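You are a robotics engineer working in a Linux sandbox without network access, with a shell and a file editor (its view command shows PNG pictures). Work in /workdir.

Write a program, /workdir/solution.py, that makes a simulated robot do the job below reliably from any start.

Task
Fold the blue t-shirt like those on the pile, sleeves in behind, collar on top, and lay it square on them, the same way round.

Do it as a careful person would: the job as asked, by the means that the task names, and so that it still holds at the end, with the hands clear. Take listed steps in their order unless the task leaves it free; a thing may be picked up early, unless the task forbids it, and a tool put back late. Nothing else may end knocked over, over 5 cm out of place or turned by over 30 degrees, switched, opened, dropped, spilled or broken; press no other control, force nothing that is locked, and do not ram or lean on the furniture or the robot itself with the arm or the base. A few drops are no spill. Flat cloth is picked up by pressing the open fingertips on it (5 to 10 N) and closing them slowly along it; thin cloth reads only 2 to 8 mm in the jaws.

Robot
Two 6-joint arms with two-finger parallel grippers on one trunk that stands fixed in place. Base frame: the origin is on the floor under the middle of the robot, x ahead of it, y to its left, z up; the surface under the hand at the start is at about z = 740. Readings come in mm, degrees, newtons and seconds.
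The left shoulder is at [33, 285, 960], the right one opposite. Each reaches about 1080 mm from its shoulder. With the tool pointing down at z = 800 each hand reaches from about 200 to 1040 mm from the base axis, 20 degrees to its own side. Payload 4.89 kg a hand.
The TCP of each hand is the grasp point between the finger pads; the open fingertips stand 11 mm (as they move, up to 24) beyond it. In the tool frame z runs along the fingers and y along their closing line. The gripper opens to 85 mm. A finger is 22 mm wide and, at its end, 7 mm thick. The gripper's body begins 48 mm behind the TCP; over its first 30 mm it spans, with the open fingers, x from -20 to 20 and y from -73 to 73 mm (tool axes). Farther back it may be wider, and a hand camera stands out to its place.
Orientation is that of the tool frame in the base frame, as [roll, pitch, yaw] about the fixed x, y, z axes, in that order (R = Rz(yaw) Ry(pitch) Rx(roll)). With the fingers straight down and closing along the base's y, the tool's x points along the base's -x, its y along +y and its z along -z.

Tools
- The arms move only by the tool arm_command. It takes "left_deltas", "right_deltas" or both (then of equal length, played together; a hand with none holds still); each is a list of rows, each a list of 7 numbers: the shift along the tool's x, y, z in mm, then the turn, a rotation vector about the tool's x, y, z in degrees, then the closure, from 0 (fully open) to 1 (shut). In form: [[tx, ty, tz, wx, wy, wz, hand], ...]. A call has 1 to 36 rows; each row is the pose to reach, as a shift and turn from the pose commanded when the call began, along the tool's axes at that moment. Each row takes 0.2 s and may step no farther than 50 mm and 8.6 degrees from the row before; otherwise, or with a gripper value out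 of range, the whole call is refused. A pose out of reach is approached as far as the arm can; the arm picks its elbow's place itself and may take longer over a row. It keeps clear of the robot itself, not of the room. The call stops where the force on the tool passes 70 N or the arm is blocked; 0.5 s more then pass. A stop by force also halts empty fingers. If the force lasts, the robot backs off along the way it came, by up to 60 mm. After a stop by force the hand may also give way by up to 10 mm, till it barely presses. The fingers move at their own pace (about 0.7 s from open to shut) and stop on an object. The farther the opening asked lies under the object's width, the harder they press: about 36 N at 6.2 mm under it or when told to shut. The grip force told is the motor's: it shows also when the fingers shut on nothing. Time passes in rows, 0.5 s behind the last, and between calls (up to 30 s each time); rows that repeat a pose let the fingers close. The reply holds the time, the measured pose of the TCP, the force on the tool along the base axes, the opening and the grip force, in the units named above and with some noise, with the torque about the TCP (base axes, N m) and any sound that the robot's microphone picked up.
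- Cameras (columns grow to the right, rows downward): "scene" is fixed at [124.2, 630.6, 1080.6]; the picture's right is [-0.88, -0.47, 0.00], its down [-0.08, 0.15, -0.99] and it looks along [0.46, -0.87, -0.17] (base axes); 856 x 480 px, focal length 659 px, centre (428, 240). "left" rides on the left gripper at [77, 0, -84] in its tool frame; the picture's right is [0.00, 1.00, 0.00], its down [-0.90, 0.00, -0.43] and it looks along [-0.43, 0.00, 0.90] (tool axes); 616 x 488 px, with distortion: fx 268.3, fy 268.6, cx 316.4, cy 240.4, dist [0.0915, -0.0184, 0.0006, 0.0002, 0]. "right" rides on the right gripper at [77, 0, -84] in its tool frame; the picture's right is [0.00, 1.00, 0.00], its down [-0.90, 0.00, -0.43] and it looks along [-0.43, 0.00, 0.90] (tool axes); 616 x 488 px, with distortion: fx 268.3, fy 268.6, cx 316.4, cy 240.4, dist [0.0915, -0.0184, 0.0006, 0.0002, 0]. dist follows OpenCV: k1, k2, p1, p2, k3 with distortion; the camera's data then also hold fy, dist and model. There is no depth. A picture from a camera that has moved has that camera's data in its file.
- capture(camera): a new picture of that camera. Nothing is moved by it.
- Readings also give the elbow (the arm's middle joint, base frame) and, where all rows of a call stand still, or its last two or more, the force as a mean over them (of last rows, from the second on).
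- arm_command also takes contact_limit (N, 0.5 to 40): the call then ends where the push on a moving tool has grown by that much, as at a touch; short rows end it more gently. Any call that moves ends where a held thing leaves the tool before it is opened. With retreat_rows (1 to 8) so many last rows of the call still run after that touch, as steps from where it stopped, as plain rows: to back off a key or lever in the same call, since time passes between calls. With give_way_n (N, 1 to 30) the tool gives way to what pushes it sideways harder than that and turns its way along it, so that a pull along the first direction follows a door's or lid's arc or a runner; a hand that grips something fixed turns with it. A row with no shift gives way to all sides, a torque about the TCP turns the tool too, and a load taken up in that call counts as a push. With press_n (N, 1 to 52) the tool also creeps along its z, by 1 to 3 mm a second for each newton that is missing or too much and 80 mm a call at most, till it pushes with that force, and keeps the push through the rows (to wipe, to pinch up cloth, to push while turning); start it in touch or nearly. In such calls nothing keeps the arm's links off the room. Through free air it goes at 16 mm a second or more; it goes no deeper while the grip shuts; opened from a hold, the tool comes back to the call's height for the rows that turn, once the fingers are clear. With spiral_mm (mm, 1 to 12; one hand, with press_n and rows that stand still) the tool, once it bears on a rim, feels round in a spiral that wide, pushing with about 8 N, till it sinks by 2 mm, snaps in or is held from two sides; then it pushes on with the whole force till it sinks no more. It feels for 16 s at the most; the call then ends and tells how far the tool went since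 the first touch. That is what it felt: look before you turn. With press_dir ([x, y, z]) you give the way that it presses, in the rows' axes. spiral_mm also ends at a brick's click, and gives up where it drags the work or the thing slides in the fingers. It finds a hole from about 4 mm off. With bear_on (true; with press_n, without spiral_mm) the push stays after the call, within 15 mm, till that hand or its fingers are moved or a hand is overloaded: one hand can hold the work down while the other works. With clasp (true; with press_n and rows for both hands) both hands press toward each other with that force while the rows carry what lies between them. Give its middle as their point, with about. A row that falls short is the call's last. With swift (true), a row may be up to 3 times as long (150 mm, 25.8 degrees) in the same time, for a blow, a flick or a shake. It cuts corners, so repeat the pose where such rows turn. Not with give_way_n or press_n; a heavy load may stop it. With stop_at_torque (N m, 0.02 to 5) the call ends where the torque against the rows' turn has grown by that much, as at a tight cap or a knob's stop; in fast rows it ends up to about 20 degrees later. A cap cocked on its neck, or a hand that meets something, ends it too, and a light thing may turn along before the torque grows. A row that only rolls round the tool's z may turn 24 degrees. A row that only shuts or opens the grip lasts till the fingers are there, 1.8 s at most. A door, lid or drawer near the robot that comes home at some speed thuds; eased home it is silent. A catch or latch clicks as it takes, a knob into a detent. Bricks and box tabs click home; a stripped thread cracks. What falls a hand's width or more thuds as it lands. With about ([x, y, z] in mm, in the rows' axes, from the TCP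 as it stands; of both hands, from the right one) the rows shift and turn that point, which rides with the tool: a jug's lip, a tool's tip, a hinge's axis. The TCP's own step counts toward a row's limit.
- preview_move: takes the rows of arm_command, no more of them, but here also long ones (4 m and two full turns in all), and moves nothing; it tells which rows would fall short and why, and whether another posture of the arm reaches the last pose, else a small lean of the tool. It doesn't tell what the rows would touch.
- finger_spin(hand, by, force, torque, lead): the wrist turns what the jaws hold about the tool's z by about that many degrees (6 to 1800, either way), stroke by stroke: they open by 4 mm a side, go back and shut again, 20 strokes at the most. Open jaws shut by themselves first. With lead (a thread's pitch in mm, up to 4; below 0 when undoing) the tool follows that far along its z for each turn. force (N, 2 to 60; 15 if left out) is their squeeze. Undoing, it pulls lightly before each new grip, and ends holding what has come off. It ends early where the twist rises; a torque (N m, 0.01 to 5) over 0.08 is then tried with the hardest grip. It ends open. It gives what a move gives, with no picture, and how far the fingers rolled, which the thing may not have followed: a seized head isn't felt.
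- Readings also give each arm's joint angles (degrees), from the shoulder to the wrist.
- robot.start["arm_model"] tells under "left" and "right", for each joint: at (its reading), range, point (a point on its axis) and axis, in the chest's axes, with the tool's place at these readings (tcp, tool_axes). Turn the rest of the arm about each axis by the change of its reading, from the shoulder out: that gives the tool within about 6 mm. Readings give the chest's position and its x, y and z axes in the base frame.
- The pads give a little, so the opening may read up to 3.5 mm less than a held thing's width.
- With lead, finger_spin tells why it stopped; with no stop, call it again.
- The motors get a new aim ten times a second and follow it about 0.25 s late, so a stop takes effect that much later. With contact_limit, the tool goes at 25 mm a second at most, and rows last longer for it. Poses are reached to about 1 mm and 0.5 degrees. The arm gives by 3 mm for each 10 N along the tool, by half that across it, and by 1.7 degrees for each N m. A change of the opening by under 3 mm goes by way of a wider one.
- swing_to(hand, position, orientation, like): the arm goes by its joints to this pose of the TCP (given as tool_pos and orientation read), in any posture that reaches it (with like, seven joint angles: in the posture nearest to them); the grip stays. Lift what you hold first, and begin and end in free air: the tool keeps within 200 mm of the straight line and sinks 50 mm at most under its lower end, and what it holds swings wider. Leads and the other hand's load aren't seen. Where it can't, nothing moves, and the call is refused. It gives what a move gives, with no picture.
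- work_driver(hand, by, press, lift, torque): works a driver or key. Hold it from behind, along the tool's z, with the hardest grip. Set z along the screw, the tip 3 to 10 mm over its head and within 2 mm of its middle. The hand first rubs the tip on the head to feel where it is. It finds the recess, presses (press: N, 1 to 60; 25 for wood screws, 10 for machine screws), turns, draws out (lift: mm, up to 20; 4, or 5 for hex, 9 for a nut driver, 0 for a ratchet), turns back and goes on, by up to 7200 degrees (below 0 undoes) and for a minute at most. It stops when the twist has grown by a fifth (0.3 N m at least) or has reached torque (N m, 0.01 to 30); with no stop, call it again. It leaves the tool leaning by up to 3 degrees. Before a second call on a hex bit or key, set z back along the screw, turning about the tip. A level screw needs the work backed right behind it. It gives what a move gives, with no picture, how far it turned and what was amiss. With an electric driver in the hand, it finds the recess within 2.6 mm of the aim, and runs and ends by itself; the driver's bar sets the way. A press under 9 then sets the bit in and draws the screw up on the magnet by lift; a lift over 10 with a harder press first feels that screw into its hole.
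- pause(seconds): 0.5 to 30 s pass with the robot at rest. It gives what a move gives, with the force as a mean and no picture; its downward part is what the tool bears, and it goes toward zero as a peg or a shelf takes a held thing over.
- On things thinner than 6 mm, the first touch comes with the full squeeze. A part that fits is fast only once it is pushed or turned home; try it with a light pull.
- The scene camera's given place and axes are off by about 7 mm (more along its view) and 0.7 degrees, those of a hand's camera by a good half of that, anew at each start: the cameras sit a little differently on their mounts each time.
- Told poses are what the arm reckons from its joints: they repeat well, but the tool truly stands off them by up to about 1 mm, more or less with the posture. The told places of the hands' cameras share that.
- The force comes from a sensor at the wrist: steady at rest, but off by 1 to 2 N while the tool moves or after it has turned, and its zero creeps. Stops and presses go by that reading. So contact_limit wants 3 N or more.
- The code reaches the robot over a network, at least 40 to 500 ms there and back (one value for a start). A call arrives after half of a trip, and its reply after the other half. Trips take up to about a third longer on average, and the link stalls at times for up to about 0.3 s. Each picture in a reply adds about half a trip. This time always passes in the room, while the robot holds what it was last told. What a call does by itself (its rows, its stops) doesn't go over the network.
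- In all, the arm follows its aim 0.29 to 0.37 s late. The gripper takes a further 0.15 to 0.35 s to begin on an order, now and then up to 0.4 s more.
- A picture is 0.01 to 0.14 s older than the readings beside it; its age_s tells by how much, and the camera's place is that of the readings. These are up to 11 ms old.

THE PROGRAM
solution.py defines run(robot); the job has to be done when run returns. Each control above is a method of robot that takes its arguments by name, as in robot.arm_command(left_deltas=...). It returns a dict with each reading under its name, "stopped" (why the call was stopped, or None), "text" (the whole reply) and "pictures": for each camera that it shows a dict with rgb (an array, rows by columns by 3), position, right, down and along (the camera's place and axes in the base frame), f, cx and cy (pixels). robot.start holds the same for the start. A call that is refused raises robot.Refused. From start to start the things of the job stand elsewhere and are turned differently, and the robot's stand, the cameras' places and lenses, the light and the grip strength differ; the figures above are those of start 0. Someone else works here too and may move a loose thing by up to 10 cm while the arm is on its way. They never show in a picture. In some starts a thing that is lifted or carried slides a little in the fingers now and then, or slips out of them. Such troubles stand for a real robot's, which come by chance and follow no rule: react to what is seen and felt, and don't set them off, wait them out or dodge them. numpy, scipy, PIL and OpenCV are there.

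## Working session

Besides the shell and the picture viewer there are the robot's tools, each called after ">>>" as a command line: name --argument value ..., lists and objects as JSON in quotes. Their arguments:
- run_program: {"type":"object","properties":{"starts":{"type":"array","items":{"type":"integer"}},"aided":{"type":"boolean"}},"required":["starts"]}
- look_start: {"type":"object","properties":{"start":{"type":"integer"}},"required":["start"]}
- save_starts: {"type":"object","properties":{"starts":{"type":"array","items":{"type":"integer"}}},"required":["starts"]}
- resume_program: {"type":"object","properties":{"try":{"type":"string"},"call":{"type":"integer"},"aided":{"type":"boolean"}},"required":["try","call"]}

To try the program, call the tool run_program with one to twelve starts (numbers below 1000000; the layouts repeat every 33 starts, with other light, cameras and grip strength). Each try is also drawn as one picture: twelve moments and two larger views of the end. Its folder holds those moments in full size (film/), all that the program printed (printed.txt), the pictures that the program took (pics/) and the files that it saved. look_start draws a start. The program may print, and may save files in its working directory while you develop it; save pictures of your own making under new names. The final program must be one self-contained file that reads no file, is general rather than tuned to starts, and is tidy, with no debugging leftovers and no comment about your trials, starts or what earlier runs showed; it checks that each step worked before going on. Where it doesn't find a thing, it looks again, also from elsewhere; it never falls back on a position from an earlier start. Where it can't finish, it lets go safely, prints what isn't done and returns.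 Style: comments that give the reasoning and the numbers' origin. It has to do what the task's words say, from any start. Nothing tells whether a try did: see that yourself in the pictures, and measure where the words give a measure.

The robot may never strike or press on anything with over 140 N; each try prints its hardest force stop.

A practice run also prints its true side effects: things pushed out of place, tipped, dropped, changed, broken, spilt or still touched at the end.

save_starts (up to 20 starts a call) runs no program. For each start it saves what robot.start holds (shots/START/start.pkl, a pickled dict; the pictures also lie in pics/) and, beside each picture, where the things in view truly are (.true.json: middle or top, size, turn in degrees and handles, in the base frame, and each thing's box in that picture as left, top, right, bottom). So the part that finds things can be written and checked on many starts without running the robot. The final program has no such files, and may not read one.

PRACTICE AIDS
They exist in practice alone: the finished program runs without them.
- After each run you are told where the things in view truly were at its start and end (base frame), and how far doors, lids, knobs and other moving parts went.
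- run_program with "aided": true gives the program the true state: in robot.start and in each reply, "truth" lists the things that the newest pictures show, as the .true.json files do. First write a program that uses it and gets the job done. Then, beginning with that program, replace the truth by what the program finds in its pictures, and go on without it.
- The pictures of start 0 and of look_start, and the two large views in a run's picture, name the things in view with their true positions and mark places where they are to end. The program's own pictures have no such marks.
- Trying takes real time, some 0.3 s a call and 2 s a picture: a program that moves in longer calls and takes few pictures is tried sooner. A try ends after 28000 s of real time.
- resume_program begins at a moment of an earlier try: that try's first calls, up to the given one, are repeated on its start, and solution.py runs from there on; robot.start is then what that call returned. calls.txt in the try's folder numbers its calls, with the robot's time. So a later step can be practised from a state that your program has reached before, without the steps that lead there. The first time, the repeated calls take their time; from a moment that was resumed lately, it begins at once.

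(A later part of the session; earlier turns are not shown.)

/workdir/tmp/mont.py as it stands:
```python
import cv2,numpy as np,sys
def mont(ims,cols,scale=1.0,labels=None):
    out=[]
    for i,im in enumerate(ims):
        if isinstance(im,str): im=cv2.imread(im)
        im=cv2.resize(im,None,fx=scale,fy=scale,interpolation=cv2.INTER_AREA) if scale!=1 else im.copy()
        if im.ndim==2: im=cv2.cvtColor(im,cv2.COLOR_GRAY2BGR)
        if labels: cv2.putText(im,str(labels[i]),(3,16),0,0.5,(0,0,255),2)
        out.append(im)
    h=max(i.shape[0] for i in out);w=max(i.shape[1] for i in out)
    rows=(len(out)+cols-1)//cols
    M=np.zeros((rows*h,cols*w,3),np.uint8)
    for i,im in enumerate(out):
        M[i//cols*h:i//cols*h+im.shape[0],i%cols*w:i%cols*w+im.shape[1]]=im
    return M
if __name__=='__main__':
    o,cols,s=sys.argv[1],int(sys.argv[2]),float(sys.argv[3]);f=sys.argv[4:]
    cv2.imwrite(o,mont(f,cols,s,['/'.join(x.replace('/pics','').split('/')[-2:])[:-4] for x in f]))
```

```bash
cd /workdir/dev; cat p7_job.py
```

```text
class Job:
    def __init__(self, robot):
        self.robot, self.body = robot, Body(robot)
        self.corrections = {h: np.zeros(6) for h in HANDS}
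        self.pile = self.map = self.top = self.room = self.spot = None
        self.let_go_at, self.side_lays = np.zeros((2, 2)), 0

    # ---- looking

    def pictures(self):
        return [View(self.robot.capture(camera=h)["pictures"][h], h, self.corrections[h]) for h in HANDS]

    def view(self, target, distance, aside=130.0, apart=0.0, ahead=None, turns=(0, 0)):
        """Both cameras look at `target` (or at points `apart` to each side of it), each from its own side."""
        body = self.body
        ahead = bearing(target) if ahead is None else ahead
        for extra in (0, 60, 120):
            left = heading(ahead + 90)
            cost, route = body.plan([Stop({h: body.viewpoint(h, at(target + s * apart * left, 0), distance,
                                                             ahead + turn, s * (aside + extra) * left)
                                           for h, s, turn in zip(HANDS, (1, -1), turns)}, "fixed")])
            if cost < body.IMPOSSIBLE:
                body.opening = {h: FULL_OPEN for h in HANDS}
                self.go(route)
                return self.pictures()
        return []

    def survey(self):
        """Find the blue things, then look at them from several sides: that corrects the cameras'
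        places, and gives the pile and the free part of the table."""
        views = [View(self.robot.start["pictures"][h], h) for h in HANDS]
        patch = Patch((650, 0), 800, 4.0)
        for elsewhere in ((600, 0), (550, 350), (550, -350), None):
            blue = opened(np.any([view.colours(patch, 30.0)[1] for view in views], 0), 8)
            blue = patch.xy[blue & (patch.xy[..., 0] > 200)]        # the arms have light blue caps
            if len(blue) > 1000:
                break
            if elsewhere is None:
                raise Setback("no blue shirts are to be seen")
            views += self.view(np.array(elsewhere, float), 600)
        middle = blue.mean(0)
        ahead = wrap(bearing(np.linalg.eigh(np.cov(blue.T))[1][:, 0]), 180)
        views += self.view(middle + 60 * heading(ahead), 600, 60, 150, ahead)
        for distance, aside, turn in ((430, 20, -80), (430, 60, 75), (380, 0, -150), (380, 0, 0)):
            views += self.view(middle, distance, aside, 150, ahead, (turn, -turn))
        self.corrections = calibrate(views, middle)
        for view in views:
            view.position, view.axes = view.corrected(self.corrections[view.camera])
        self.map = Patch(middle, 800, 4.0)
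        pile = find_pile(views, self.map)
        if pile is None:
            raise Setback("the pile of folded shirts is not to be seen")
        self.top = table_top(views, self.map, pile.axes.origin)
        self.note_pile(pile)

    def note_pile(self, pile):
        """Work out the free table, and the heights that hands and arms must keep above."""
        self.pile, patch = pile, self.map
        under_pile = patch.fill(pile.corners(12))
        free = self.top & ~under_pile
        self.room = (ndimage.distance_transform_edt(free) - ndimage.distance_transform_edt(~free)) * patch.step
        # Whatever is not bare table counts as 70 mm high, except the gap between table and robot.
        behind_edge = np.any([patch.sample(self.top, k * patch.xy) for k in np.linspace(0.3, 0.94, 17)], 0)
        things = cv2.dilate((under_pile | (behind_edge & ~self.top)).astype("u1"), disc(24 / patch.step))
        heights = TABLE + things * max(70.0, pile.height + 10)
        self.body.ground = lambda xy: patch.sample(heights, xy)

    def see_shirt(self, near, distance=560.0, height=4.0):
        """The loose shirt's outline, and whether its print shows."""
        for _ in range(4):
            views = self.view(near, distance)
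            for view in views:
                view.hide(np.array([at(c, h) for c in self.pile.corners(14) for h in (0, self.pile.height)]))
            patch = Patch(near, 480, 2.0)
            cloth, white, seen = silhouette(views, patch, height)
            cloth = opened(cloth, 2) & (self.map.sample(self.room, patch.xy) > -60)
            found = max(blobs(cloth, 3000), key=np.sum, default=None)
            if found is not None:
                outline = patch.outline(found)
                cut = patch.sample(cv2.dilate((~seen).astype("u1"), disc(3)), outline) > 0
                cut &= ~patch.sample(patch.fill(self.pile.corners(50)), outline)
                if cut.sum() < 3:
                    return outline, (white & found).sum() > 500
                near = outline.mean(0)
            distance = min(distance + 80, 700)
        raise Setback("the loose shirt is not to be seen")

    # ---- choosing places on the table

    def guess(self, *path):
        return np.minimum(*awkwardness(self.body, path))

    def best_place(self, footprint, guess_for, cost_of):
        """Where to lay something down. All places are rated by room and by a guess at the holds that
        follow; the best are planned in full, the more of them the harder they turn out."""
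        def cramped(axes):
            return (np.maximum(45 - self.map.sample(self.room, axes.world(footprint)).min(-1), 0) / 14) ** 2

        def rated(middle, collar):
            place = Axes(Axes(middle, collar).world(-footprint.mean(0)), collar)
            return 8 * cramped(place) + cost_of(place), middle, place

        cells = self.map.xy[::5, ::5][self.room[::5, ::5] > 130]
        middles, collars = np.repeat(cells, 36, 0), np.tile(np.arange(0.0, 360, 10), len(cells))
        axes = Axes(Axes(middles[:, None], collars[:, None]).world(-footprint.mean(0)), collars[:, None])
        guesses = cramped(axes) + guess_for(axes)
        best = (np.inf,)
        for tried in range(1, 13):
            k = guesses.argmin()
            best = min(best, rated(middles[k], collars[k]), key=itemgetter(0))
            if best[0] < 16 * tried:
                return best[2]
            guesses[(np.linalg.norm(middles - middles[k], axis=1) < 70) & (abs(wrap(collars - collars[k])) < 15)] = np.inf
        for _ in range(3):      # at the limit of reach a small shift or turn may do it
            for step in np.vstack([np.diag([20, 20, 7]), -np.diag([20, 20, 7])]):
                if best[0] > self.body.IMPOSSIBLE:
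                    best = min(best, rated(best[1] + step[:2], best[2].collar + step[2]), key=itemgetter(0))
        return best[2]

    def fold_cost(self, place):
        """What the folds and the way to the pile would cost with the shirt flat in this place."""
        width, length = self.pile.size
        steps = [side_fold(place, np.array([CUFF, HEM]) * [side, 1], width / 2) for side in (1, -1)]
        steps += [hem_fold(place, mirrored(GRIP_U, HEM[1]), length), stacking(place, length, self.pile, self.short(length))[:3]]
        return sum(Hold(self.body, *step, from_here=False).cost for step in steps)

    def short(self, length):
        """By how much the hands fall short of hanging the packet over the pile's collar."""
        for short in np.arange(0.0, 100, 3):
            points = self.pile.axes.world(mirrored(GRIP_U, short - length / 2 - 4))
            poses = [np.r_[at(p, length + self.pile.height + 34), self.pile.axes.collar + 90, 0, 0] for p in points]
            if all(self.body.choices(h, Stop(None), pose)[0][0] < self.body.IMPOSSIBLE for h, pose in zip(HANDS, poses)):
                return short
        return 0.0

    def choose_spot(self):
        """Where the shirt should lie face down to be folded."""
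        length = self.pile.size[1]

        def guess_for(axes):
            sides = [axes.world(side_points(side)) for side in (1, -1)]
            lays = [self.guess((axes.world(side_points(side) * [0, 1] + [side * (CUFF[0] + DRAG), 0]), 460)) for side in (1, -1)]
            return (np.minimum(*lays) + sum(self.guess((points, 0)) for points in sides)
                    + self.guess(*[(axes.world(mirrored(GRIP_U, v)), 0) for v in (HEM[1] + 30, 80)])
                    + self.guess((axes.world(mirrored(GRIP_U, length)), 0), (self.pile.axes.world(mirrored(-GRIP_U, length)), 0)))

        def cost_of(place):
            return self.fold_cost(place) + min(Hold(self.body, *side_lay(place, side), from_here=False).cost for side in (1, -1))

        self.spot = self.best_place(PATTERN[::3], guess_for, cost_of)

    # ---- handling

    def go(self, route, until=None):
        if not self.body.play(route, until):
            raise Setback(f"a move fell short ({self.body.now['stopped'] or 'out of reach'})")

    def take(self, hold):
        body = self.body
        if hold.cost >= body.IMPOSSIBLE:
            raise Setback("the cloth is out of reach")
        body.opening = {h: OPENING for h in HANDS}
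        self.go(hold.route, "over")
        # The force sensors' zero creeps by up to 10 N, and a press goes by their reading.
        idle = self.robot.pause(seconds=0.5)
        self.go(hold.route, "down")
        for h, shift in hold.shifts.items():
            self.pinch(h, shift, idle[h + "_force"][2])

    def pinch(self, hand, shift, idle_force):
        """Press the fingertips on and shut them slowly; after a miss, try deeper and harder."""
        body = self.body
        down = body.pose(hand)
        for tries, force in enumerate((7.0, 9.0, 10.0)):
            if tries:
                again = down + np.r_[7 * tries * unit(shift), 0, 0, 0]
                raised = np.r_[30 * UP, 0, 0, 0]
                body.opening[hand] = OPENING
                body.command({hand: [body.pose(hand) + raised] * 2 + [again + raised] * 3 + [again + raised / 3, again]})
            body.grip({hand: 0.0}, 6, {hand: shift}, press_n=max(force + idle_force, 1.0), press_dir=(-body.frame(hand)[2]).tolist())
            if body.now[hand + "_gripper_width"] > 1.0:
                return
        raise Setback("the cloth could not be pinched")

    def check_held(self):
        """Two layers of this cloth read 1.4 mm or more; empty jaws read 0."""
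        if min(self.body.now[h + "_gripper_width"] for h in HANDS) < 0.6:
            raise Setback("a hand holds no cloth")

    def carry(self, hold, until):
        self.go(hold.route, until)
        self.check_held()

    def tauten(self, most):
        """Move the hands apart until the cloth pulls, and give the width at which it is just taut."""
        body = self.body
        line = body.tip("left") - body.tip("right")
        step = np.r_[unit(line), 0, 0, 0] * (most - np.linalg.norm(line)) / 2
        body.play([(Stop(None, speed=25.0), {h: body.pose(h) + s * step for h, s in zip(HANDS, (1, -1))})], contact_limit=3)
        return np.linalg.norm(body.tip("left") - body.tip("right"))

    def put_down(self, hold):
        """The hands move on while they open, so that the rear finger does not push the cloth back."""
        self.carry(hold, "laid")
        shifts = {h: 15 * np.r_[hold.forward, abs(self.body.frame(h)[2, 1])] for h in HANDS}
        self.body.grip({h: 30.0 for h in HANDS}, 3, shifts)
        self.let_go_at = np.array([self.body.tip(h)[:2] for h in HANDS])
        self.go(hold.route)

    # ---- the steps

    def corner_pinches(self, shirt, corners):
        return [Pinch(c - INSET * heading(shirt.outward(c)), shirt.outward(c), 60) for c in corners]

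    def open_out(self, shirt):
        """Hang a crumpled shirt up by its two farthest tips and draw it out on the table."""
        body, self.side_lays = self.body, 0
        tips = shirt.tips()
        if cross(tips[0] - tips[1], shirt.outline.mean(0) - tips[1]) < 0:
            tips = tips[::-1]       # so the side that lies on top stays on top
        pinches = self.corner_pinches(shirt, tips)
        half = min(np.linalg.norm(tips[0] - tips[1]), 440) / 2
        # The cloth comes to lie up to 390 mm behind the hands, askew to one side or the other.
        half_print = np.array([(150, -10), (205, 190), (205, 272), (30, 385)], float)
        footprint = resample(np.vstack([half_print, half_print[::-1] * [-1, 1]]), 30)
        lay = lambda place: laying(pinches, place.world(mirrored(half, 0)), -place.v, 380.0)

        def onward(axes):
            return sum(self.guess((axes.world(np.array([(170, 60), (130, 330)]) * [side, 1]), 0),
                                  (self.spot.world(side_points(0)), 0)) for side in (1, -1))

        def guess_for(axes):
            ends = [(axes.world(mirrored(half, v)), height) for v, height in ((380 + DRAG, 400), (0, 0))]
            return self.guess((tips, 0), *ends) + onward(axes)

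        place = self.best_place(footprint, guess_for, lambda p: Hold(body, *lay(p), from_here=False).cost + 8 * onward(p))
        return self.hang_and_lay(Hold(body, *lay(place)), 40, 8)

    def hang_and_lay(self, hold, slack, ease):
        """The route is planned for the widest hold; the cloth is lifted `slack` narrower, then pulled taut."""
        most = hold.width()
        self.take(hold)
        hold.narrow(most - slack, "hung")
        self.carry(hold, "hung")
        hold.narrow(self.tauten(most + ease) - ease)
        self.put_down(hold)
        return np.mean([self.body.tip(h)[:2] for h in HANDS], 0) - 200 * hold.forward

    def lay_by_side(self, shirt):
        """Hung by the cuff and the hem corner of one side, the shirt and its other sleeve fall straight.
        So the better side is taken; it is laid face down if that is already good, else face up."""
        options = []
        for side, toward in product((1, -1), repeat=2):
            pinches = self.corner_pinches(shirt, shirt.axes.world(shirt.corners(side)))
            hold = Hold(self.body, *side_lay(self.spot, toward, pinches))
            ends_face_up = shirt.face_up != (side != toward)
            cuff_off = np.linalg.norm(abs(shirt.corners(side)[0]) - CUFF)
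            held_last = np.linalg.norm(self.let_go_at - pinches[0].point, axis=1).min() < 90
            options.append((hold.cost + 0.2 * cuff_off + 60 * held_last + 30 * (ends_face_up == (self.side_lays > 0)), hold))
        self.side_lays += 1
        return self.hang_and_lay(min(options, key=itemgetter(0))[1], 45, 20)

    def follow(self, shirt, untouched, height):
        """Look again after a fold; the part of the outline that was left alone tells any shift."""
        outline, face_up = self.see_shirt(shirt.middle, 500.0, height)
        local = shirt.local()
        return Shirt(outline, face_up, align(local[untouched(*local.T)], outline, shirt.axes, scale=5.0)[0])

    def turn_over(self, step):
        hold = Hold(self.body, *step)
        self.take(hold)
        self.put_down(hold)

    def fold(self, shirt):
        width, length = self.pile.size
        for side in (1, -1):
            self.turn_over(side_fold(shirt.axes, shirt.corners(side), width / 2))
            shirt = self.follow(shirt, lambda u, v: (side * u < 0) | ((side * u < 65) & (v < 100)), 7.0)
        hem = np.array([shirt.edge(np.array([u, 0]), (0, 1)) for u in (GRIP_U, -GRIP_U)])
        self.turn_over(hem_fold(shirt.axes, hem, length - 2))
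        return self.follow(shirt, lambda u, v: v < length - 60, 14.0)

    def stack(self, packet):
        axes, size = fit_box(packet.outline, packet.axes.collar)
        hold = Hold(self.body, *stacking(Axes(axes.world((0, -size[1] / 2)), axes.collar), size[1], self.pile, self.short(size[1])))
        self.take(hold)
        self.carry(hold, "hung")
        self.carry(hold, "above")
        self.put_down(hold)

    def see_pile(self):
        near = self.pile.axes.origin
        views = self.view(near, 420, ahead=self.pile.axes.collar) + self.view(near, 420, turns=(-70, 70))
        return Folded(views, near)
```

```bash
cd /workdir/dev; cat dbg.py ecommon.py e19.py
```

```text
import time as _time, pickle as _pickle
_T0=_time.time()
def LOG(*a):
    with open("log.txt","a") as f: print(*a,file=f)
class Spy:
    """dev wrapper: logs calls, saves pictures"""
    def __init__(s,robot):
        s._r=robot; s.Refused=robot.Refused; s.n=0; s.truth={}
        s.start=dict(robot.start)
        if "left_tool_pos" not in s.start: s.start.update(robot.pause(seconds=0.5))
        if "arm_model" not in s.start: s.start["arm_model"]=ARM_MODEL
        s._t(s.start)
    def _t(s,r):
        seen={}
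        for t in r.get("truth") or []:
            if t["name"].startswith("folded") and t["centre"][2]<785: continue
            s.truth[t["name"]]=t
            if t["name"]=="blue t-shirt": seen=t
        return seen
    def __getattr__(s,name):
        f=getattr(s._r,name)
        def g(**k):
            r=f(**k); s.n+=1; t=s._t(r)
            if name=="capture":
                p=dict(r["pictures"][k["camera"]]); p["truth"]=r.get("truth"); p["camera"]=k["camera"]; p["read"]=getattr(s,"_last",None) if "_last" in s.__dict__ else None
                _pickle.dump(p,open("c%03d_%s.pkl"%(s.n,k["camera"]),"wb"))
                LOG(s.n,"capture",k["camera"],{a:t[a] for a in("own_corners","neck","lies_open","top_z")} if t else "")
            elif "left_tool_pos" in r:
                s._last={a:b for a,b in r.items() if a not in("pictures","truth")}
                rows=len(k.get("left_deltas") or k.get("right_deltas") or [])
                extra=[l for l in r["text"].split("\n") if not l.startswith(("left_","right_","time_s","chest","left joints","right joints"))]
                I=lambda v:" ".join("%.0f"%x for x in v)
                LOG(s.n,name[:5],rows,{a:b for a,b in k.items() if "deltas" not in a} or "","t=%.1f w=%.0f"%(r["time_s"],_time.time()-_T0),*["|%s p %s f %s g %s"%(h[0].upper(),I(r[h+"_tool_pos"])," ".join("%.1f"%x for x in r[h+"_force"]),r[h+"_gripper_width"]) for h in HANDS],*[e[:150] for e in extra])
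            return r
        return g
ARM_MODEL={'left': {'at': [11.23, 2.79, 0.0, 99.53, 102.36, 89.93, 11.4], 'range': [[-170.0, 170.0], [-95.0, 112.0], [0.0, 0.0], [2.0, 164.0], [-66.0, 273.0], [-170.0, 170.0], [-175.0, 175.0]], 'point': [[60.0, 420.0, 0.0], [33.1, 284.6, 0.0], [33.1, 284.6, 0.0], [78.9, 409.1, 424.5], [454.6, 334.5, 340.8], [429.8, 209.9, 340.8], [528.0, 190.3, 240.9]], 'axis': [[0.0, 0.0, -1.0], [0.1948, 0.9808, 0.0], [0.0, 0.0, 0.0], [0.1948, 0.9808, 0.0], [-0.1948, -0.9808, 0.0], [0.9808, -0.1948, 0.0007], [-0.0004, 0.0013, 1.0]], 'slides': [False, False, False, False, False, False, False], 'tcp': [528.0, 190.1, 98.9], 'tool_axes': [[-1.0, -0.0029, -0.0004], [-0.0029, 1.0, -0.0013], [0.0004, -0.0013, -1.0]]}, 'right': {'at': [2.16, 3.78, 0.0, 96.52, 100.29, 90.0, 2.18], 'range': [[-170.0, 170.0], [-95.0, 112.0], [0.0, 0.0], [2.0, 164.0], [-66.0, 273.0], [-170.0, 170.0], [-175.0, 175.0]], 'point': [[60.0, -420.0, 0.0], [54.8, -282.1, 0.0], [54.8, -282.1, 0.0], [87.7, -412.0, 424.1], [473.1, -397.4, 354.0], [468.4, -270.5, 354.0], [568.3, -266.8, 254.0]], 'axis': [[0.0, 0.0, 1.0], [-0.0376, 0.9993, 0.0], [0.0, 0.0, 0.0], [-0.0376, 0.9993, 0.0], [0.0376, -0.9993, 0.0], [-0.9993, -0.0376, 0.0002], [-0.0002, 0.0001, -1.0]], 'slides': [False, False, False, False, False, False, False], 'tcp': [568.2, -266.7, 111.9], 'tool_axes': [[-1.0, 0.0004, 0.0002], [0.0004, 1.0, 0.0001], [-0.0002, 0.0001, -1.0]]}}
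import inspect as _insp
R1=lambda v:np.round(np.asarray(v,float)).astype(int).tolist()
def dump(name,**k): _pickle.dump(k,open(name+".pk","wb"))
def why(b,route):
    for i,(st,p) in enumerate(route):
        B=[];out=[]
        for h in HANDS:
            a=b.arms[h]; sp,spin,bend,balls=a.posture(p[h][:3],leaned(p[h][3],p[h][None,4:])); B.append(balls)
            rough=a.side*(p[h][3]-bearing(p[h][:3]-a.base))-12; spin=rough+wrap(spin-rough); up=balls[:,2:-4]
            room=(up[...,2]-Arm.RADII[2:-4]-b.ground(up[...,:2]))[0]; post=(np.hypot(balls[...,0]-a.base[0],balls[...,1])-Arm.RADII-50).min()
            out+=[(h,k,round(float(v))) for k,v in dict(reach=6-sp[0],spin=abs(spin[0])-168,bend=100*(.3-bend[0]),post=-post,**{"room%d"%(room.argmin()+2):3-room.min()}).items() if v>0]
        g=gaps_between(*B)[0,0]
        if out or g<8: LOG("#why",i,st.name,st.kind,out,"gap %.0f"%g,[R1(p[h]) for h in HANDS])
class Dev(Job):
    def survey(s):
        r=s.robot
        if not all(h in r.start.get("pictures",{}) for h in HANDS): r.start["pictures"]={h:r.capture(camera=h)["pictures"][h] for h in HANDS}
        Job.survey(s); p=s.pile; LOG("#pile",R1(p.axes.origin),round(p.axes.collar,1),R1(p.size),p.height); dump("corr",**s.corrections)
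    def choose_spot(s,*a):
        t=_time.process_time(); r=Job.choose_spot(s,*a); LOG("#spot",R1(s.spot.origin),s.spot.collar,"cpu %.1f"%(_time.process_time()-t)); return r
    def take(s,hold):
        LOG("#hold",_insp.stack()[2].function,round(hold.cost,1),[(st.name,[R1(p[h]) for h in HANDS]) for st,p in hold.route if st.name in("down","laid")])
        if hold.cost>=1000: why(s.body,hold.route)
        if __import__("os").environ.get("ROUTE")==_insp.stack()[1].function: [print(st.name,st.kind,[R1(p[h]) for h in HANDS]) for st,p in hold.route]
        dump("h%03d"%s.robot.n,pts=[(st.name,[p[h].copy() for h in HANDS]) for st,p in hold.route if st.name in("down","laid")],shifts=hold.shifts)
        Job.take(s,hold); LOG("#width",[s.body.now[h+"_gripper_width"] for h in HANDS])
    def tauten(s,most):
        d=lambda:round(np.linalg.norm(s.body.tip("left")-s.body.tip("right"))); a=d(); w=Job.tauten(s,most); LOG("#taut",a,d(),bool(s.body.now["stopped"])); return w
    def carry(s,hold,until):
        Job.carry(s,hold,until); s.robot.capture(camera="scene")
    def note(s,sh):
        dump("s%03d"%s.robot.n,outline=sh.outline,origin=sh.axes.origin,collar=sh.axes.collar)
        LOG("#shirt",s.robot.n,R1(sh.axes.origin),round(sh.axes.collar,1),"spread %.2f misfit %.1f flaw %.0f %.0f"%(sh.spread,getattr(sh,"misfit",0),sh.flaw(1),sh.flaw(-1)),sh.face_up,"L",R1([sh.edge(np.array([u,0]),(0,1))[1] for u in(-50,0,50)]),"W",R1([[sh.edge(np.array([0,v]),(k,0))[0] for k in(-1,1)] for v in(60,120,190,280,370) if v<sh.local()[:,1].max()]))
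        return sh
    def look(s,near):
        sh=Shirt(*s.see_shirt(near))
        return s.note(sh)
    def follow(s,*a): return s.note(Job.follow(s,*a))
    def final(s):
        f=s.see_pile(); p=s.pile
        LOG("#final",R1(p.axes.local(f.axes.origin)),"ang %.1f"%wrap(f.axes.collar-p.axes.collar),R1(f.size),"h",f.height,"full %.2f"%f.fullness,"print",len(f.print),R1(p.axes.local(f.print.mean(0))) if len(f.print) else None,{k:s.robot.truth["blue t-shirt"][k] for k in("top_z",)} if s.robot.truth else "")
        s.robot.capture(camera="scene")
def run(robot):
    global SCOOP,TRAIL,RISE
    r=Spy(robot); key=int(r.truth["blue t-shirt"]["centre"][0])
    SCOOP,TRAIL={486:((0,0,0),0),660:((0,10,10),0),385:((5,10,10),0),567:((0,10,0),20),587:((0,0,0),0),602:((0,10,10),20),522:((5,14,14),0),621:((0,0,10),20),367:((0,10,10),0),488:((5,14,0),0)}.get(key,((0,10,10),0)); LOG("#V",*SCOOP,TRAIL)
    j=Dev(r); j.survey(); j.choose_spot()
    sh=j.look(np.array(r.truth["blue t-shirt"]["centre"][:2]))
    try:
        sh=j.look(j.open_out(sh))
        for k in range(4):
            sh=j.look(j.lay_by_side(sh))
            if not sh.face_up and max(sh.flaw(1),sh.flaw(-1))<26+4*k: break
        j.note_pile(j.see_pile())
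        j.stack(j.fold(sh)); j.final()
    except Setback as e: print(e)
```

```bash
cd /workdir; ls; ls tmp; cat tmp/seq.py tmp/sum.py tmp/dryall.sh; cat dev/fake.py dev/load.py; python tmp/sum.py 025
```

```text
dev
pics
runs
shots
solution.py
start0
tmp
a.png
b.png
c.png
caps.py
corr021.pkl
dry.py
dry2.py
dryall.sh
fin.py
log.txt
maps
mkmap.py
mont.py
seq.py
show.py
spots.py
sum.py
t.py
t2.py
tab.py
"""seq.py out px cols picks run_startN...: the looks of runs in the shirt's own axes (picks: python slice/indices or f for the final view)"""
exec(open('/workdir/dev/load.py').read())
import json,os
px,cols=int(sys.argv[2]),int(sys.argv[3]); picks=sys.argv[4].split(',')
class Q:
    def __init__(s,A,c,half): t=np.linspace(-half,half,px); s.c,s.half=np.array(c),half; s.xy=A.world(np.stack(np.meshgrid(-t+c[0],t+c[1]),-1))
    def px(s,uv): return np.rint(((np.array(uv)-s.c)*[-1,1]/s.half+1)/2*(px-1)).astype('i4')
ims=[];L=[]
for r in sys.argv[5:]:
    d=f'/workdir/runs/{r}/'; corr=pickle.load(open(d+'corr.pk','rb')); S=sorted(glob.glob(d+'s[0-9]*.pk')); n=int(r.split('start')[1]); tag=''.join(l[2:].strip() for l in open(d+'log.txt') if l.startswith('#V'))
    for k in picks:
        try:
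            if k=='s':
                im=pickle.load(open(sorted(glob.glob(d+'c*scene.pkl'))[-1],'rb')); v=View(im,'scene'); t=max([t for f in glob.glob(f'/workdir/shots/{n%33}/pics/*.true.json') for t in json.load(open(f))['things'] if t['name'].startswith('folded')],key=lambda t:t['centre'][2]); u,w=v.pixels(np.array(t['centre'],float)); h=int(170*659/np.linalg.norm(v.position-t['centre'])); im=cv2.resize(cv2.getRectSubPix(v.rgb,(2*h,2*h),(float(u),float(w))),(px,px))
            elif k[0]=='f':
                t=max([t for f in glob.glob(f'/workdir/shots/{n%33}/pics/*.true.json') for t in json.load(open(f))['things'] if t['name'].startswith('folded')],key=lambda t:t['centre'][2])
                c=int(sorted(glob.glob(d+'c*t.pkl'))[-4+int(k[1:] or 0)].split('/')[-1][1:4]); q=Q(Axes(t['centre'][:2],t['yaw']+90),(0,0),170); im=V(r,c,corr).from_above(q,80)[0].copy()
                for g,col in((0,(255,0,0)),(15,(255,255,0))): cv2.polylines(im,[q.px(np.array([(1,1),(1,-1),(-1,-1),(-1,1)])*[94.5+g,114.5+g])],True,col,1)
            else:
                f=S[int(k)]; s=pickle.load(open(f,'rb')); c=int(f.split('/')[-1][1:4]); A=Axes(s['origin'],s['collar']); l=A.local(s['outline']); q=Q(A,(l.min(0)+l.max(0))/2,max(np.ptp(l,axis=0).max()/2+20,170)); im=V(r,c-1,corr).from_above(q,6)[0].copy()
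                for u in(-92,0,92):
                    for v in range(0,420,15): cv2.circle(im,tuple(q.px((u,v))),0,(255,0,0))
                for v in(0,222,405):
                    for u in range(-150,150,15): cv2.circle(im,tuple(q.px((u,v))),0,(255,0,0))
            g=np.percentile(im[...,2],90); im=(np.clip(im/g,0,1.05)**2*228).astype('u1')
        except IndexError: im=np.zeros((px,px,3),'u1')
        ims.append(im[...,::-1].copy()); L.append(f'{n} {tag}' if k==picks[0] else '')
cv2.imwrite(sys.argv[1],mont(ims,cols,1,L))
"""sum.py run: one line per start"""
import sys,glob,re
for f in sorted(glob.glob(f'/workdir/runs/{sys.argv[1]}_start*/log.txt')):
    L=[l.strip() for l in open(f)]; out=[f.split('start')[1].split('/')[0]]; n=0
    for l in L:
        if l.startswith('#V'): out.append(l[1:].replace(' ','_'))
        if l.startswith('#shirt'):
            m=re.search(r'spread (\S+) misfit (\S+) flaw (\S+) (\S+) (\w).* L (.*) W (.*)',l); n+=1
            if m[2]!='0.0':
                if n>2: out.append(f'{m[1][1:] if m[1][0]=="0" else m[1]}/{m[3]},{m[4]}{"U" if m[5]=="T" else "D"}')
            elif float(m[1])<.62:
                W=eval(m[7]); out.append(('W'+' '.join(f'{-a}:{b}' for a,b in W)) if len(W)>3 else 'L'+m[6].replace(' ',''))
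        if l.startswith('#width'): out.append('g'+l[8:-1].replace(' ','')) if any(o[0]=='W' for o in out) else 0
        if l.startswith('#final'): out.append(l.split("top_z")[-1][2:-3] if 'top_z' in l else l[6:])
        if l.startswith(('#why','#!')): out.append(l[:70])
    out.append('retries %d'%(sum('press_n' in l for l in L)-2*sum(l.startswith('#width') for l in L)))
    print(*out)
cd /workdir/tmp; export OMP_NUM_THREADS=1 OPENBLAS_NUM_THREADS=1; echo ${@:-$(ls maps | sed 's/.pkl//' | sort -n)} | xargs -n1 -P2 sh -c 'python3 dry2.py $0 2>&1 | awk "/!!/{if(n++<3)print;next}{print}" | tail -6'
"""kinematics-only stand-in for the robot, to catch exceptions and refused rows offline"""
import pickle,json,glob,numpy as np
from scipy.spatial.transform import Rotation as Ro
class Fake:
    class Refused(Exception): pass
    def __init__(s,n,ns):
        s.start=pickle.load(open(f'/workdir/shots/{n}/start.pkl','rb'))
        s.start['truth']=[t for f in glob.glob(f'/workdir/shots/{n}/pics/*.true.json') for t in json.load(open(f))['things']]
        s.st=dict(s.start); s.st['text']=''; s.ns=ns
        s.arms={h:ns['Arm'](dict(s.start['arm_model'][h],chest=np.array(s.start['chest position']))) for h in('left','right')}
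    def arm_command(s,**k):
        st=dict(s.st); B={}
        for h in('left','right'):
            rows=k.get(h+'_deltas')
            p=np.array(st[h+'_tool_pos']);R=Ro.from_euler('xyz',st[h+'_orientation'],degrees=True)
            if not rows:
                M=R.as_matrix(); B[h]=[s.arms[h].posture(p+24*M[:,2],M[None])[3]]*36; continue
            assert len(rows)<=36; prev=np.zeros(7); B[h]=[]; n=len(rows)
            for r in np.array(rows):
                if np.linalg.norm(r[:3]-prev[:3])>(150 if k.get('swift') else 50) or (Ro.from_rotvec(prev[3:6],degrees=True).inv()*Ro.from_rotvec(r[3:6],degrees=True)).magnitude()>np.radians(8.6): raise s.Refused(str((prev,r)))
                prev=r; M=(R*Ro.from_rotvec(r[3:6],degrees=True)).as_matrix(); q=p+R.apply(r[:3])
                sp,spin,bend,balls=s.arms[h].posture(q+24*M[:,2],M[None]); B[h].append(balls)
                if sp[0]<0 or abs(spin[0])>175: print('  !!',h,'spare',sp.round(),'spin',spin.round(),q.round())
            st[h+'_tool_pos']=q.round(1).tolist(); st[h+'_orientation']=Ro.from_matrix(M).as_euler('xyz',degrees=True).tolist(); st[h+'_gripper_width']=max(85*(1-r[6]),3.5)
            e=balls[0,15]-s.arms[h].base; st[h+'_joint angles']=[-s.arms[h].side*np.degrees(np.arctan2(e[1],e[0])),0,0,0,0,0,spin[0]]
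        G=[s.ns['gaps_between'](a,b)[0,0] for a,b in zip(B['left'],B['right'])]; g=min(G)
        if g<0:
            import traceback; i=int(np.argmin(G)); RR=s.ns['Arm'].RADII; D=np.linalg.norm(B['left'][i][0][:,None]-B['right'][i][0],axis=-1)-RR[:,None]-RR
            print('  !! gap',round(g),'row',i,'of',n,'balls',np.unravel_index(D.argmin(),D.shape),[f.name+(':'+f.line[-12:] if f.name=='take' else '') for f in traceback.extract_stack()[2:-4]])
        st['time_s']+=.6+.2*n; s.st=st; return st
    def pause(s,**k): return s.st
    def capture(s,camera): return s.st
import glob,pickle,sys,time
sys.path[:0]=['/workdir/tmp']
from mont import mont
for _f in sorted(glob.glob('/workdir/dev/p[0-9]_*.py')): exec(compile(open(_f).read(),_f,'exec'))
def cap(run,c): return pickle.load(open(glob.glob(f'/workdir/runs/{run}/c{int(c):03d}_*.pkl')[0],'rb'))
def V(run,c,corr=None):
    p=cap(run,c); return View(p,p['camera'],corr[p['camera']] if corr else np.zeros(6))
def start(s): return pickle.load(open(f'/workdir/shots/{s}/start.pkl','rb'))
np.set_printoptions(precision=2,suppress=True,linewidth=180)
170 V_0_0_0_0 .96/15,27D .93/43,39U .98/24,11D W95:86 96:82 97:81 98:73 88:107 g3.2,3.2 L[220,225,223] g6.8,6.8  842 retries 0
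172 V_0_10_10_0 .97/24,17D W96:83 100:84 96:79 96:67 89:69 #why 7 down pinch [] gap 1 [[846, 208, 748, -34, 21, -26], [920, 143,  #why 14 laid low [('right', 'spin', 1)] gap 33 [[637, -97, 762, -28, 1 #why 15 None low [('right', 'spin', 2)] gap 31 [[623, -118, 830, -28,  retries 0
174 V_0_10_10_0 .97/11,13U .91/27,50D .97/21,9D W94:69 92:76 94:81 92:82 86:74 g6.0,2.8 L[220,220,221] g8.1,7.6  843 retries 0
176 V_0_10_10_0 .85/81,82U .97/10,17D W95:93 95:97 94:94 90:88 82:83 g4.3,5.9 L[221,221,221] g8.5,7.9  841 retries 0
178 V_5_10_10_0 .97/16,23U .94/27,19D W99:87 99:92 96:92 95:99 85:87 g6.0,5.3 L[214,217,221] g6.5,7.2  843 retries 0
183 V_0_10_0_20 .87/20,66U .94/31,38D .98/18,15D W94:89 96:92 96:91 95:91 71:81 #why 7 down pinch [] gap 2 [[739, -282, 747, -193, 26, 4], [625, -301, #why 10 None low [('left', 'spin', 2)] gap 43 [[726, -114, 897, -196,  #why 13 None low [('left', 'spin', 2)] gap 29 [[708, 37, 817, -199, 8, retries 0
184 V_0_0_0_0 .75/69,92D .91/33,45U .97/16,22D W95:75 95:75 96:74 100:55 92:56 g2.8,2.0 L[221,229,223] g7.2,6.0  845 retries 0
186 V_0_0_0_0 1.00/9,15U .98/31,16D 1.00/14,8D W94:94 94:93 92:92 88:90 76:84 g3.3,4.4 L[205,205,208] g8.4,7.3  839 retries 0
188 V_0_10_10_20 .89/52,42U .95/20,22D W89:94 95:96 94:95 93:95 79:87 g3.5,1.6 L[236,244,233] g2.4,2.4  835 retries 0
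191 V_5_14_0_0 .87/44,30U .95/21,33D 1.00/12,8D W89:89 89:81 88:64 86:65 85:56 g2.9,3.2 L[216,217,218] g6.8,6.8  843 retries 1
193 V_5_14_14_0 retries 0
197 V_0_0_10_20 .99/8,16U .94/33,49D 1.00/10,10D W101:81 103:81 101:69 101:64 80:74 g3.2,7.2 L[224,225,224] g8.7,8.4  845 retries 0
```

```bash
cd /workdir/tmp; rm -f a.png; python seq.py a.png 250 6 -4,-3,-2,-1,f,s 025_start186 025_start176 025_start197 025_start178 025_start174
```

```text
(no output)
```

View /workdir/tmp/a.png

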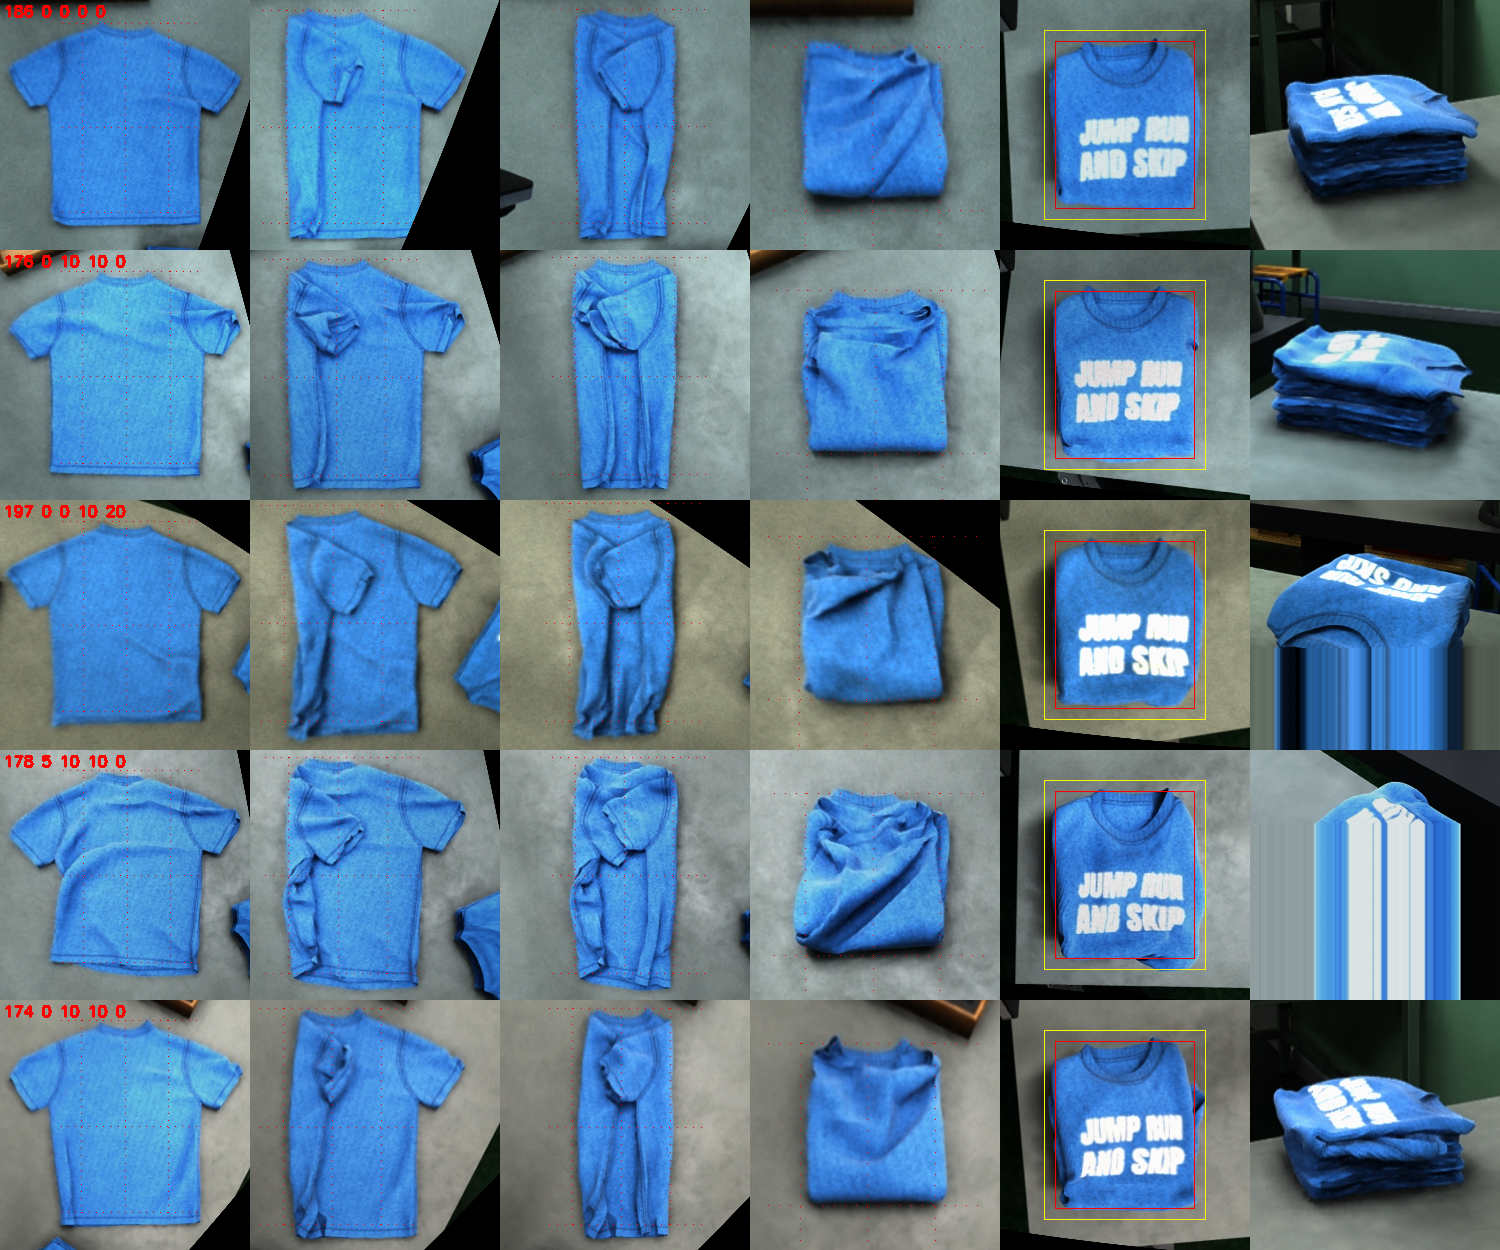

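```bash
cd /workdir/tmp; cat dry2.py mkmap.py spots.py; ls maps; ls ../runs | grep 025_ | tr '\n' ' '; python mkmap.py 025_start170 025_start174 025_start178 025_start183 025_start184 025_start186 025_start188 025_start193 025_start197 025_start176; ls maps | wc -l
```

```text
"""dry2.py layouts...: plan the whole job with made-up outlines"""
import sys,os; sys.path[:0]=['/workdir','/workdir/dev']
import solution as S,fake,numpy as np,pickle,time,traceback
from solution import *
def clip(o,lo,hi): return resample(np.clip(o,lo,hi),4)
d='/workdir/runs/022_start0/'; import glob
_s=pickle.load(open(sorted(glob.glob(d+'s[0-9]*.pk'))[1],'rb')); _p=np.array(pickle.load(open(sorted(glob.glob(d+'h*.pk'))[0],'rb'))['pts'][1][1])[:,:2]; _a=bearing(_p[0]-_p[1])+90; O1=Axes(_p.mean(0),_s['collar']+wrap(_a-_s['collar'],180)).local(_s['outline'])
os.makedirs(f'/tmp/dry{os.getpid()}'); os.chdir(f'/tmp/dry{os.getpid()}')
for n in map(int,sys.argv[1:]):
    if os.path.exists('log.txt'): os.remove('log.txt')
    M=pickle.load(open(f'/workdir/tmp/maps/{n}.pkl','rb')); W={'o':M['heap'],'stage':0}
    def survey(s):
        s.map=Patch(M['c'],800,4.); s.top=M['top']; p=Folded.__new__(Folded); vars(p).update(M['pile']); p.axes=Axes(*p.axes); s.note_pile(p)
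    def put_down(s,hold,*a,**k):
        PD(s,hold,*a,**k); mid=np.mean([s.body.tip(h)[:2] for h in HANDS],0); names=[f.name for f in traceback.extract_stack()]
        if 'lay_by_side' in names:
            sh=Shirt(W['o'],False); W['up']=W.get('up',False)!=(np.sign(sh.axes.local(W['down'])[0])!=np.sign(s.spot.local(mid)[0]))
        if 'open_out' in names:
            W['o']=Axes(mid-25*hold.forward,bearing(hold.forward)).world(O1)
        elif 'lay_by_hem' in names or 'lay_by_side' in names: W['a']=s.spot; W['l']=resample(PATTERN,4); W['o']=s.spot.world(W['l'])
        elif 'fold' in names:
            f=W['a'].local(W['a'].origin+hold.forward)
            W['l']=clip(W['l'],[-88 if f[0]>.7 else -999,-9],[88 if f[0]<-.7 else 999,222 if f[1]<-.7 else 999]); W['o']=W['a'].world(W['l'])
    if 'PD' not in globals(): PD=Job.put_down; TK=Job.take
    def take(s,hold): TK(s,hold); W['down']=np.mean([s.body.tip(h)[:2] for h in HANDS],0)
    Job.take=take
    Job.survey=survey; Job.put_down=put_down; Job.pictures=lambda s:[0]
    def see(s,near,d=560,h=4):
        if not s.view(near,d): print('  !! no view')
        return W['o'],W.get('up',False)
    Job.see_shirt=see; Job.see_pile=lambda s:s.pile; Job.check_unmoved=lambda *a:None
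    t=time.time()
    try: S.run(fake.Fake(n,vars(S)))
    except Exception as e: print('  EXC',traceback.format_exc()[-400:] if not isinstance(e,Setback) else e)
    L=open('log.txt').read().split('\n')
    print(n,'%.0fs'%(time.time()-t),*[l[6:] for l in L if l.startswith('#spot')],*[l.split()[2] for l in L if l.startswith('#hold')],[w for l in L for w in l.split() if w.startswith('t=')][-1])
    [print('   ',l[:230]) for l in [l for l in L if l.startswith('#why')][:2]]
os.system(f'rm -rf /tmp/dry{os.getpid()}')
"""mkmap.py run_startN ...: cache table map and pile of a layout"""
exec(open('/workdir/dev/load.py').read())
import json,os
for r in sys.argv[1:]:
    s=int(r.split('start')[1])
    ps=[pickle.load(open(f,'rb')) for f in sorted(glob.glob(f'/workdir/runs/{r}/c[0-9]*t.pkl'))[:10]]
    views=[View(p,p['camera']) for p in ps]
    P=Patch((600,0),700,4); m=opened(np.any([v.colours(P,30)[1] for v in views[:2]],0),8)&(P.xy[...,0]>200); c=P.xy[m].mean(0)
    corr=calibrate(views,c); views=[View(p,p['camera'],corr[p['camera']]) for p in ps]
    P=Patch(c,800,4.); pile=find_pile(views,P); top=table_top(views,P,pile.axes.origin)
    for v in views: v.hide(np.array([at(k,h) for k in pile.corners(14) for h in(0,pile.height)]))
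    Q=Patch(c,400,2.); heap=Q.outline(opened(silhouette(views[:2],Q,4)[0],2))
    pickle.dump(dict(c=c,top=top,heap=heap,pile=dict(vars(pile),axes=(pile.axes.origin,pile.axes.collar))),open(f'maps/{s%33}.pkl','wb'))
    t=max([t for f in glob.glob(f'/workdir/shots/{s%33}/pics/*.true.json') for t in json.load(open(f))['things'] if t['name'].startswith('folded')],key=lambda t:t['centre'][2]); A=Axes(t['centre'][:2],t['yaw']+90)
    print(s,pile.height,A.local(pile.axes.origin).round(),round(wrap(pile.axes.collar-A.collar),1),pile.size.round(),round(pile.fullness,2))
"""spots.py layouts...: draw table, pile, heap and the chosen spot"""
import sys,os; sys.path[:0]=['/workdir','/workdir/dev','/workdir/tmp']
import solution as S,fake,numpy as np,pickle
from solution import *
from mont import mont
os.chdir('/tmp'); ims=[];L=[]
for n in map(int,sys.argv[1:]):
    M=pickle.load(open(f'/workdir/tmp/maps/{n}.pkl','rb')); j=Job(fake.Fake(n,vars(S)))
    j.map=Patch(M['c'],800,4.); j.top=M['top']; p=Folded.__new__(Folded); vars(p).update(M['pile']); p.axes=Axes(*p.axes); j.note_pile(p)
    fc=j.fold_cost; T=[]
    def f(pl): c=fc(pl); T.append((R1(pl.origin),round(pl.collar),round(c),round(j.map.sample(j.room,pl.world(PATTERN)).min()))); return c
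    j.fold_cost=f; j.choose_spot(); print(n,R1(p.axes.origin),round(p.axes.collar),T[:6])
    xy=np.stack(np.meshgrid(np.arange(1400,-50,-4.),np.arange(900,-900,-4.),indexing='ij'),-1); px=lambda q:np.rint(np.stack([(900-q[...,1])/4,(1400-q[...,0])/4],-1)).astype('i4')
    im=np.dstack([j.map.sample(j.top,xy)*150+50]*3).astype('u1').copy()
    cv2.polylines(im,[px(p.corners())],True,(255,0,0),2); cv2.line(im,px(p.axes.origin),px(p.axes.world((0,-115))),(255,0,0),2)
    cv2.polylines(im,[px(M['heap'])],True,(0,140,0),1); cv2.polylines(im,[px(j.spot.world(PATTERN))],True,(0,0,255),2)
    for y in(420,-420):
        for r in(10,920,1060): cv2.circle(im,px(np.array([60,y])),r//4,(0,200,200) if y>0 else (200,0,200),1)
    ims.append(im);L.append(str(n))
cv2.imwrite('/workdir/tmp/a.png',mont(ims,4,1,L))
0.pkl
1.pkl
10.pkl
11.pkl
12.pkl
14.pkl
15.pkl
16.pkl
17.pkl
2.pkl
20.pkl
22.pkl
24.pkl
25.pkl
26.pkl
27.pkl
29.pkl
3.pkl
30.pkl
31.pkl
4.pkl
6.pkl
7.pkl
8.pkl
025_start170 025_start172 025_start174 025_start176 025_start178 025_start183 025_start184 025_start186 025_start188 025_start191 025_start193 025_start197 170 58 [0. 3.] 1.0 [181. 220.] 0.93
174 52 [-1.  1.] 0.3 [185. 222.] 0.93
178 58 [0. 2.] 1.3 [183. 221.] 0.93
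183 58 [0. 1.] 0.9 [184. 223.] 0.92
184 61 [1. 1.] 1.2 [181. 221.] 0.93
186 61 [-0.  1.] 0.6 [182. 221.] 0.93
188 58 [0. 3.] 0.8 [184. 222.] 0.93
193 64 [2. 3.] 1.2 [182. 221.] 0.93
197 58 [1. 1.] 0.7 [184. 223.] 0.93
176 55 [-1.  2.] 1.1 [181. 222.] 0.93
33
```

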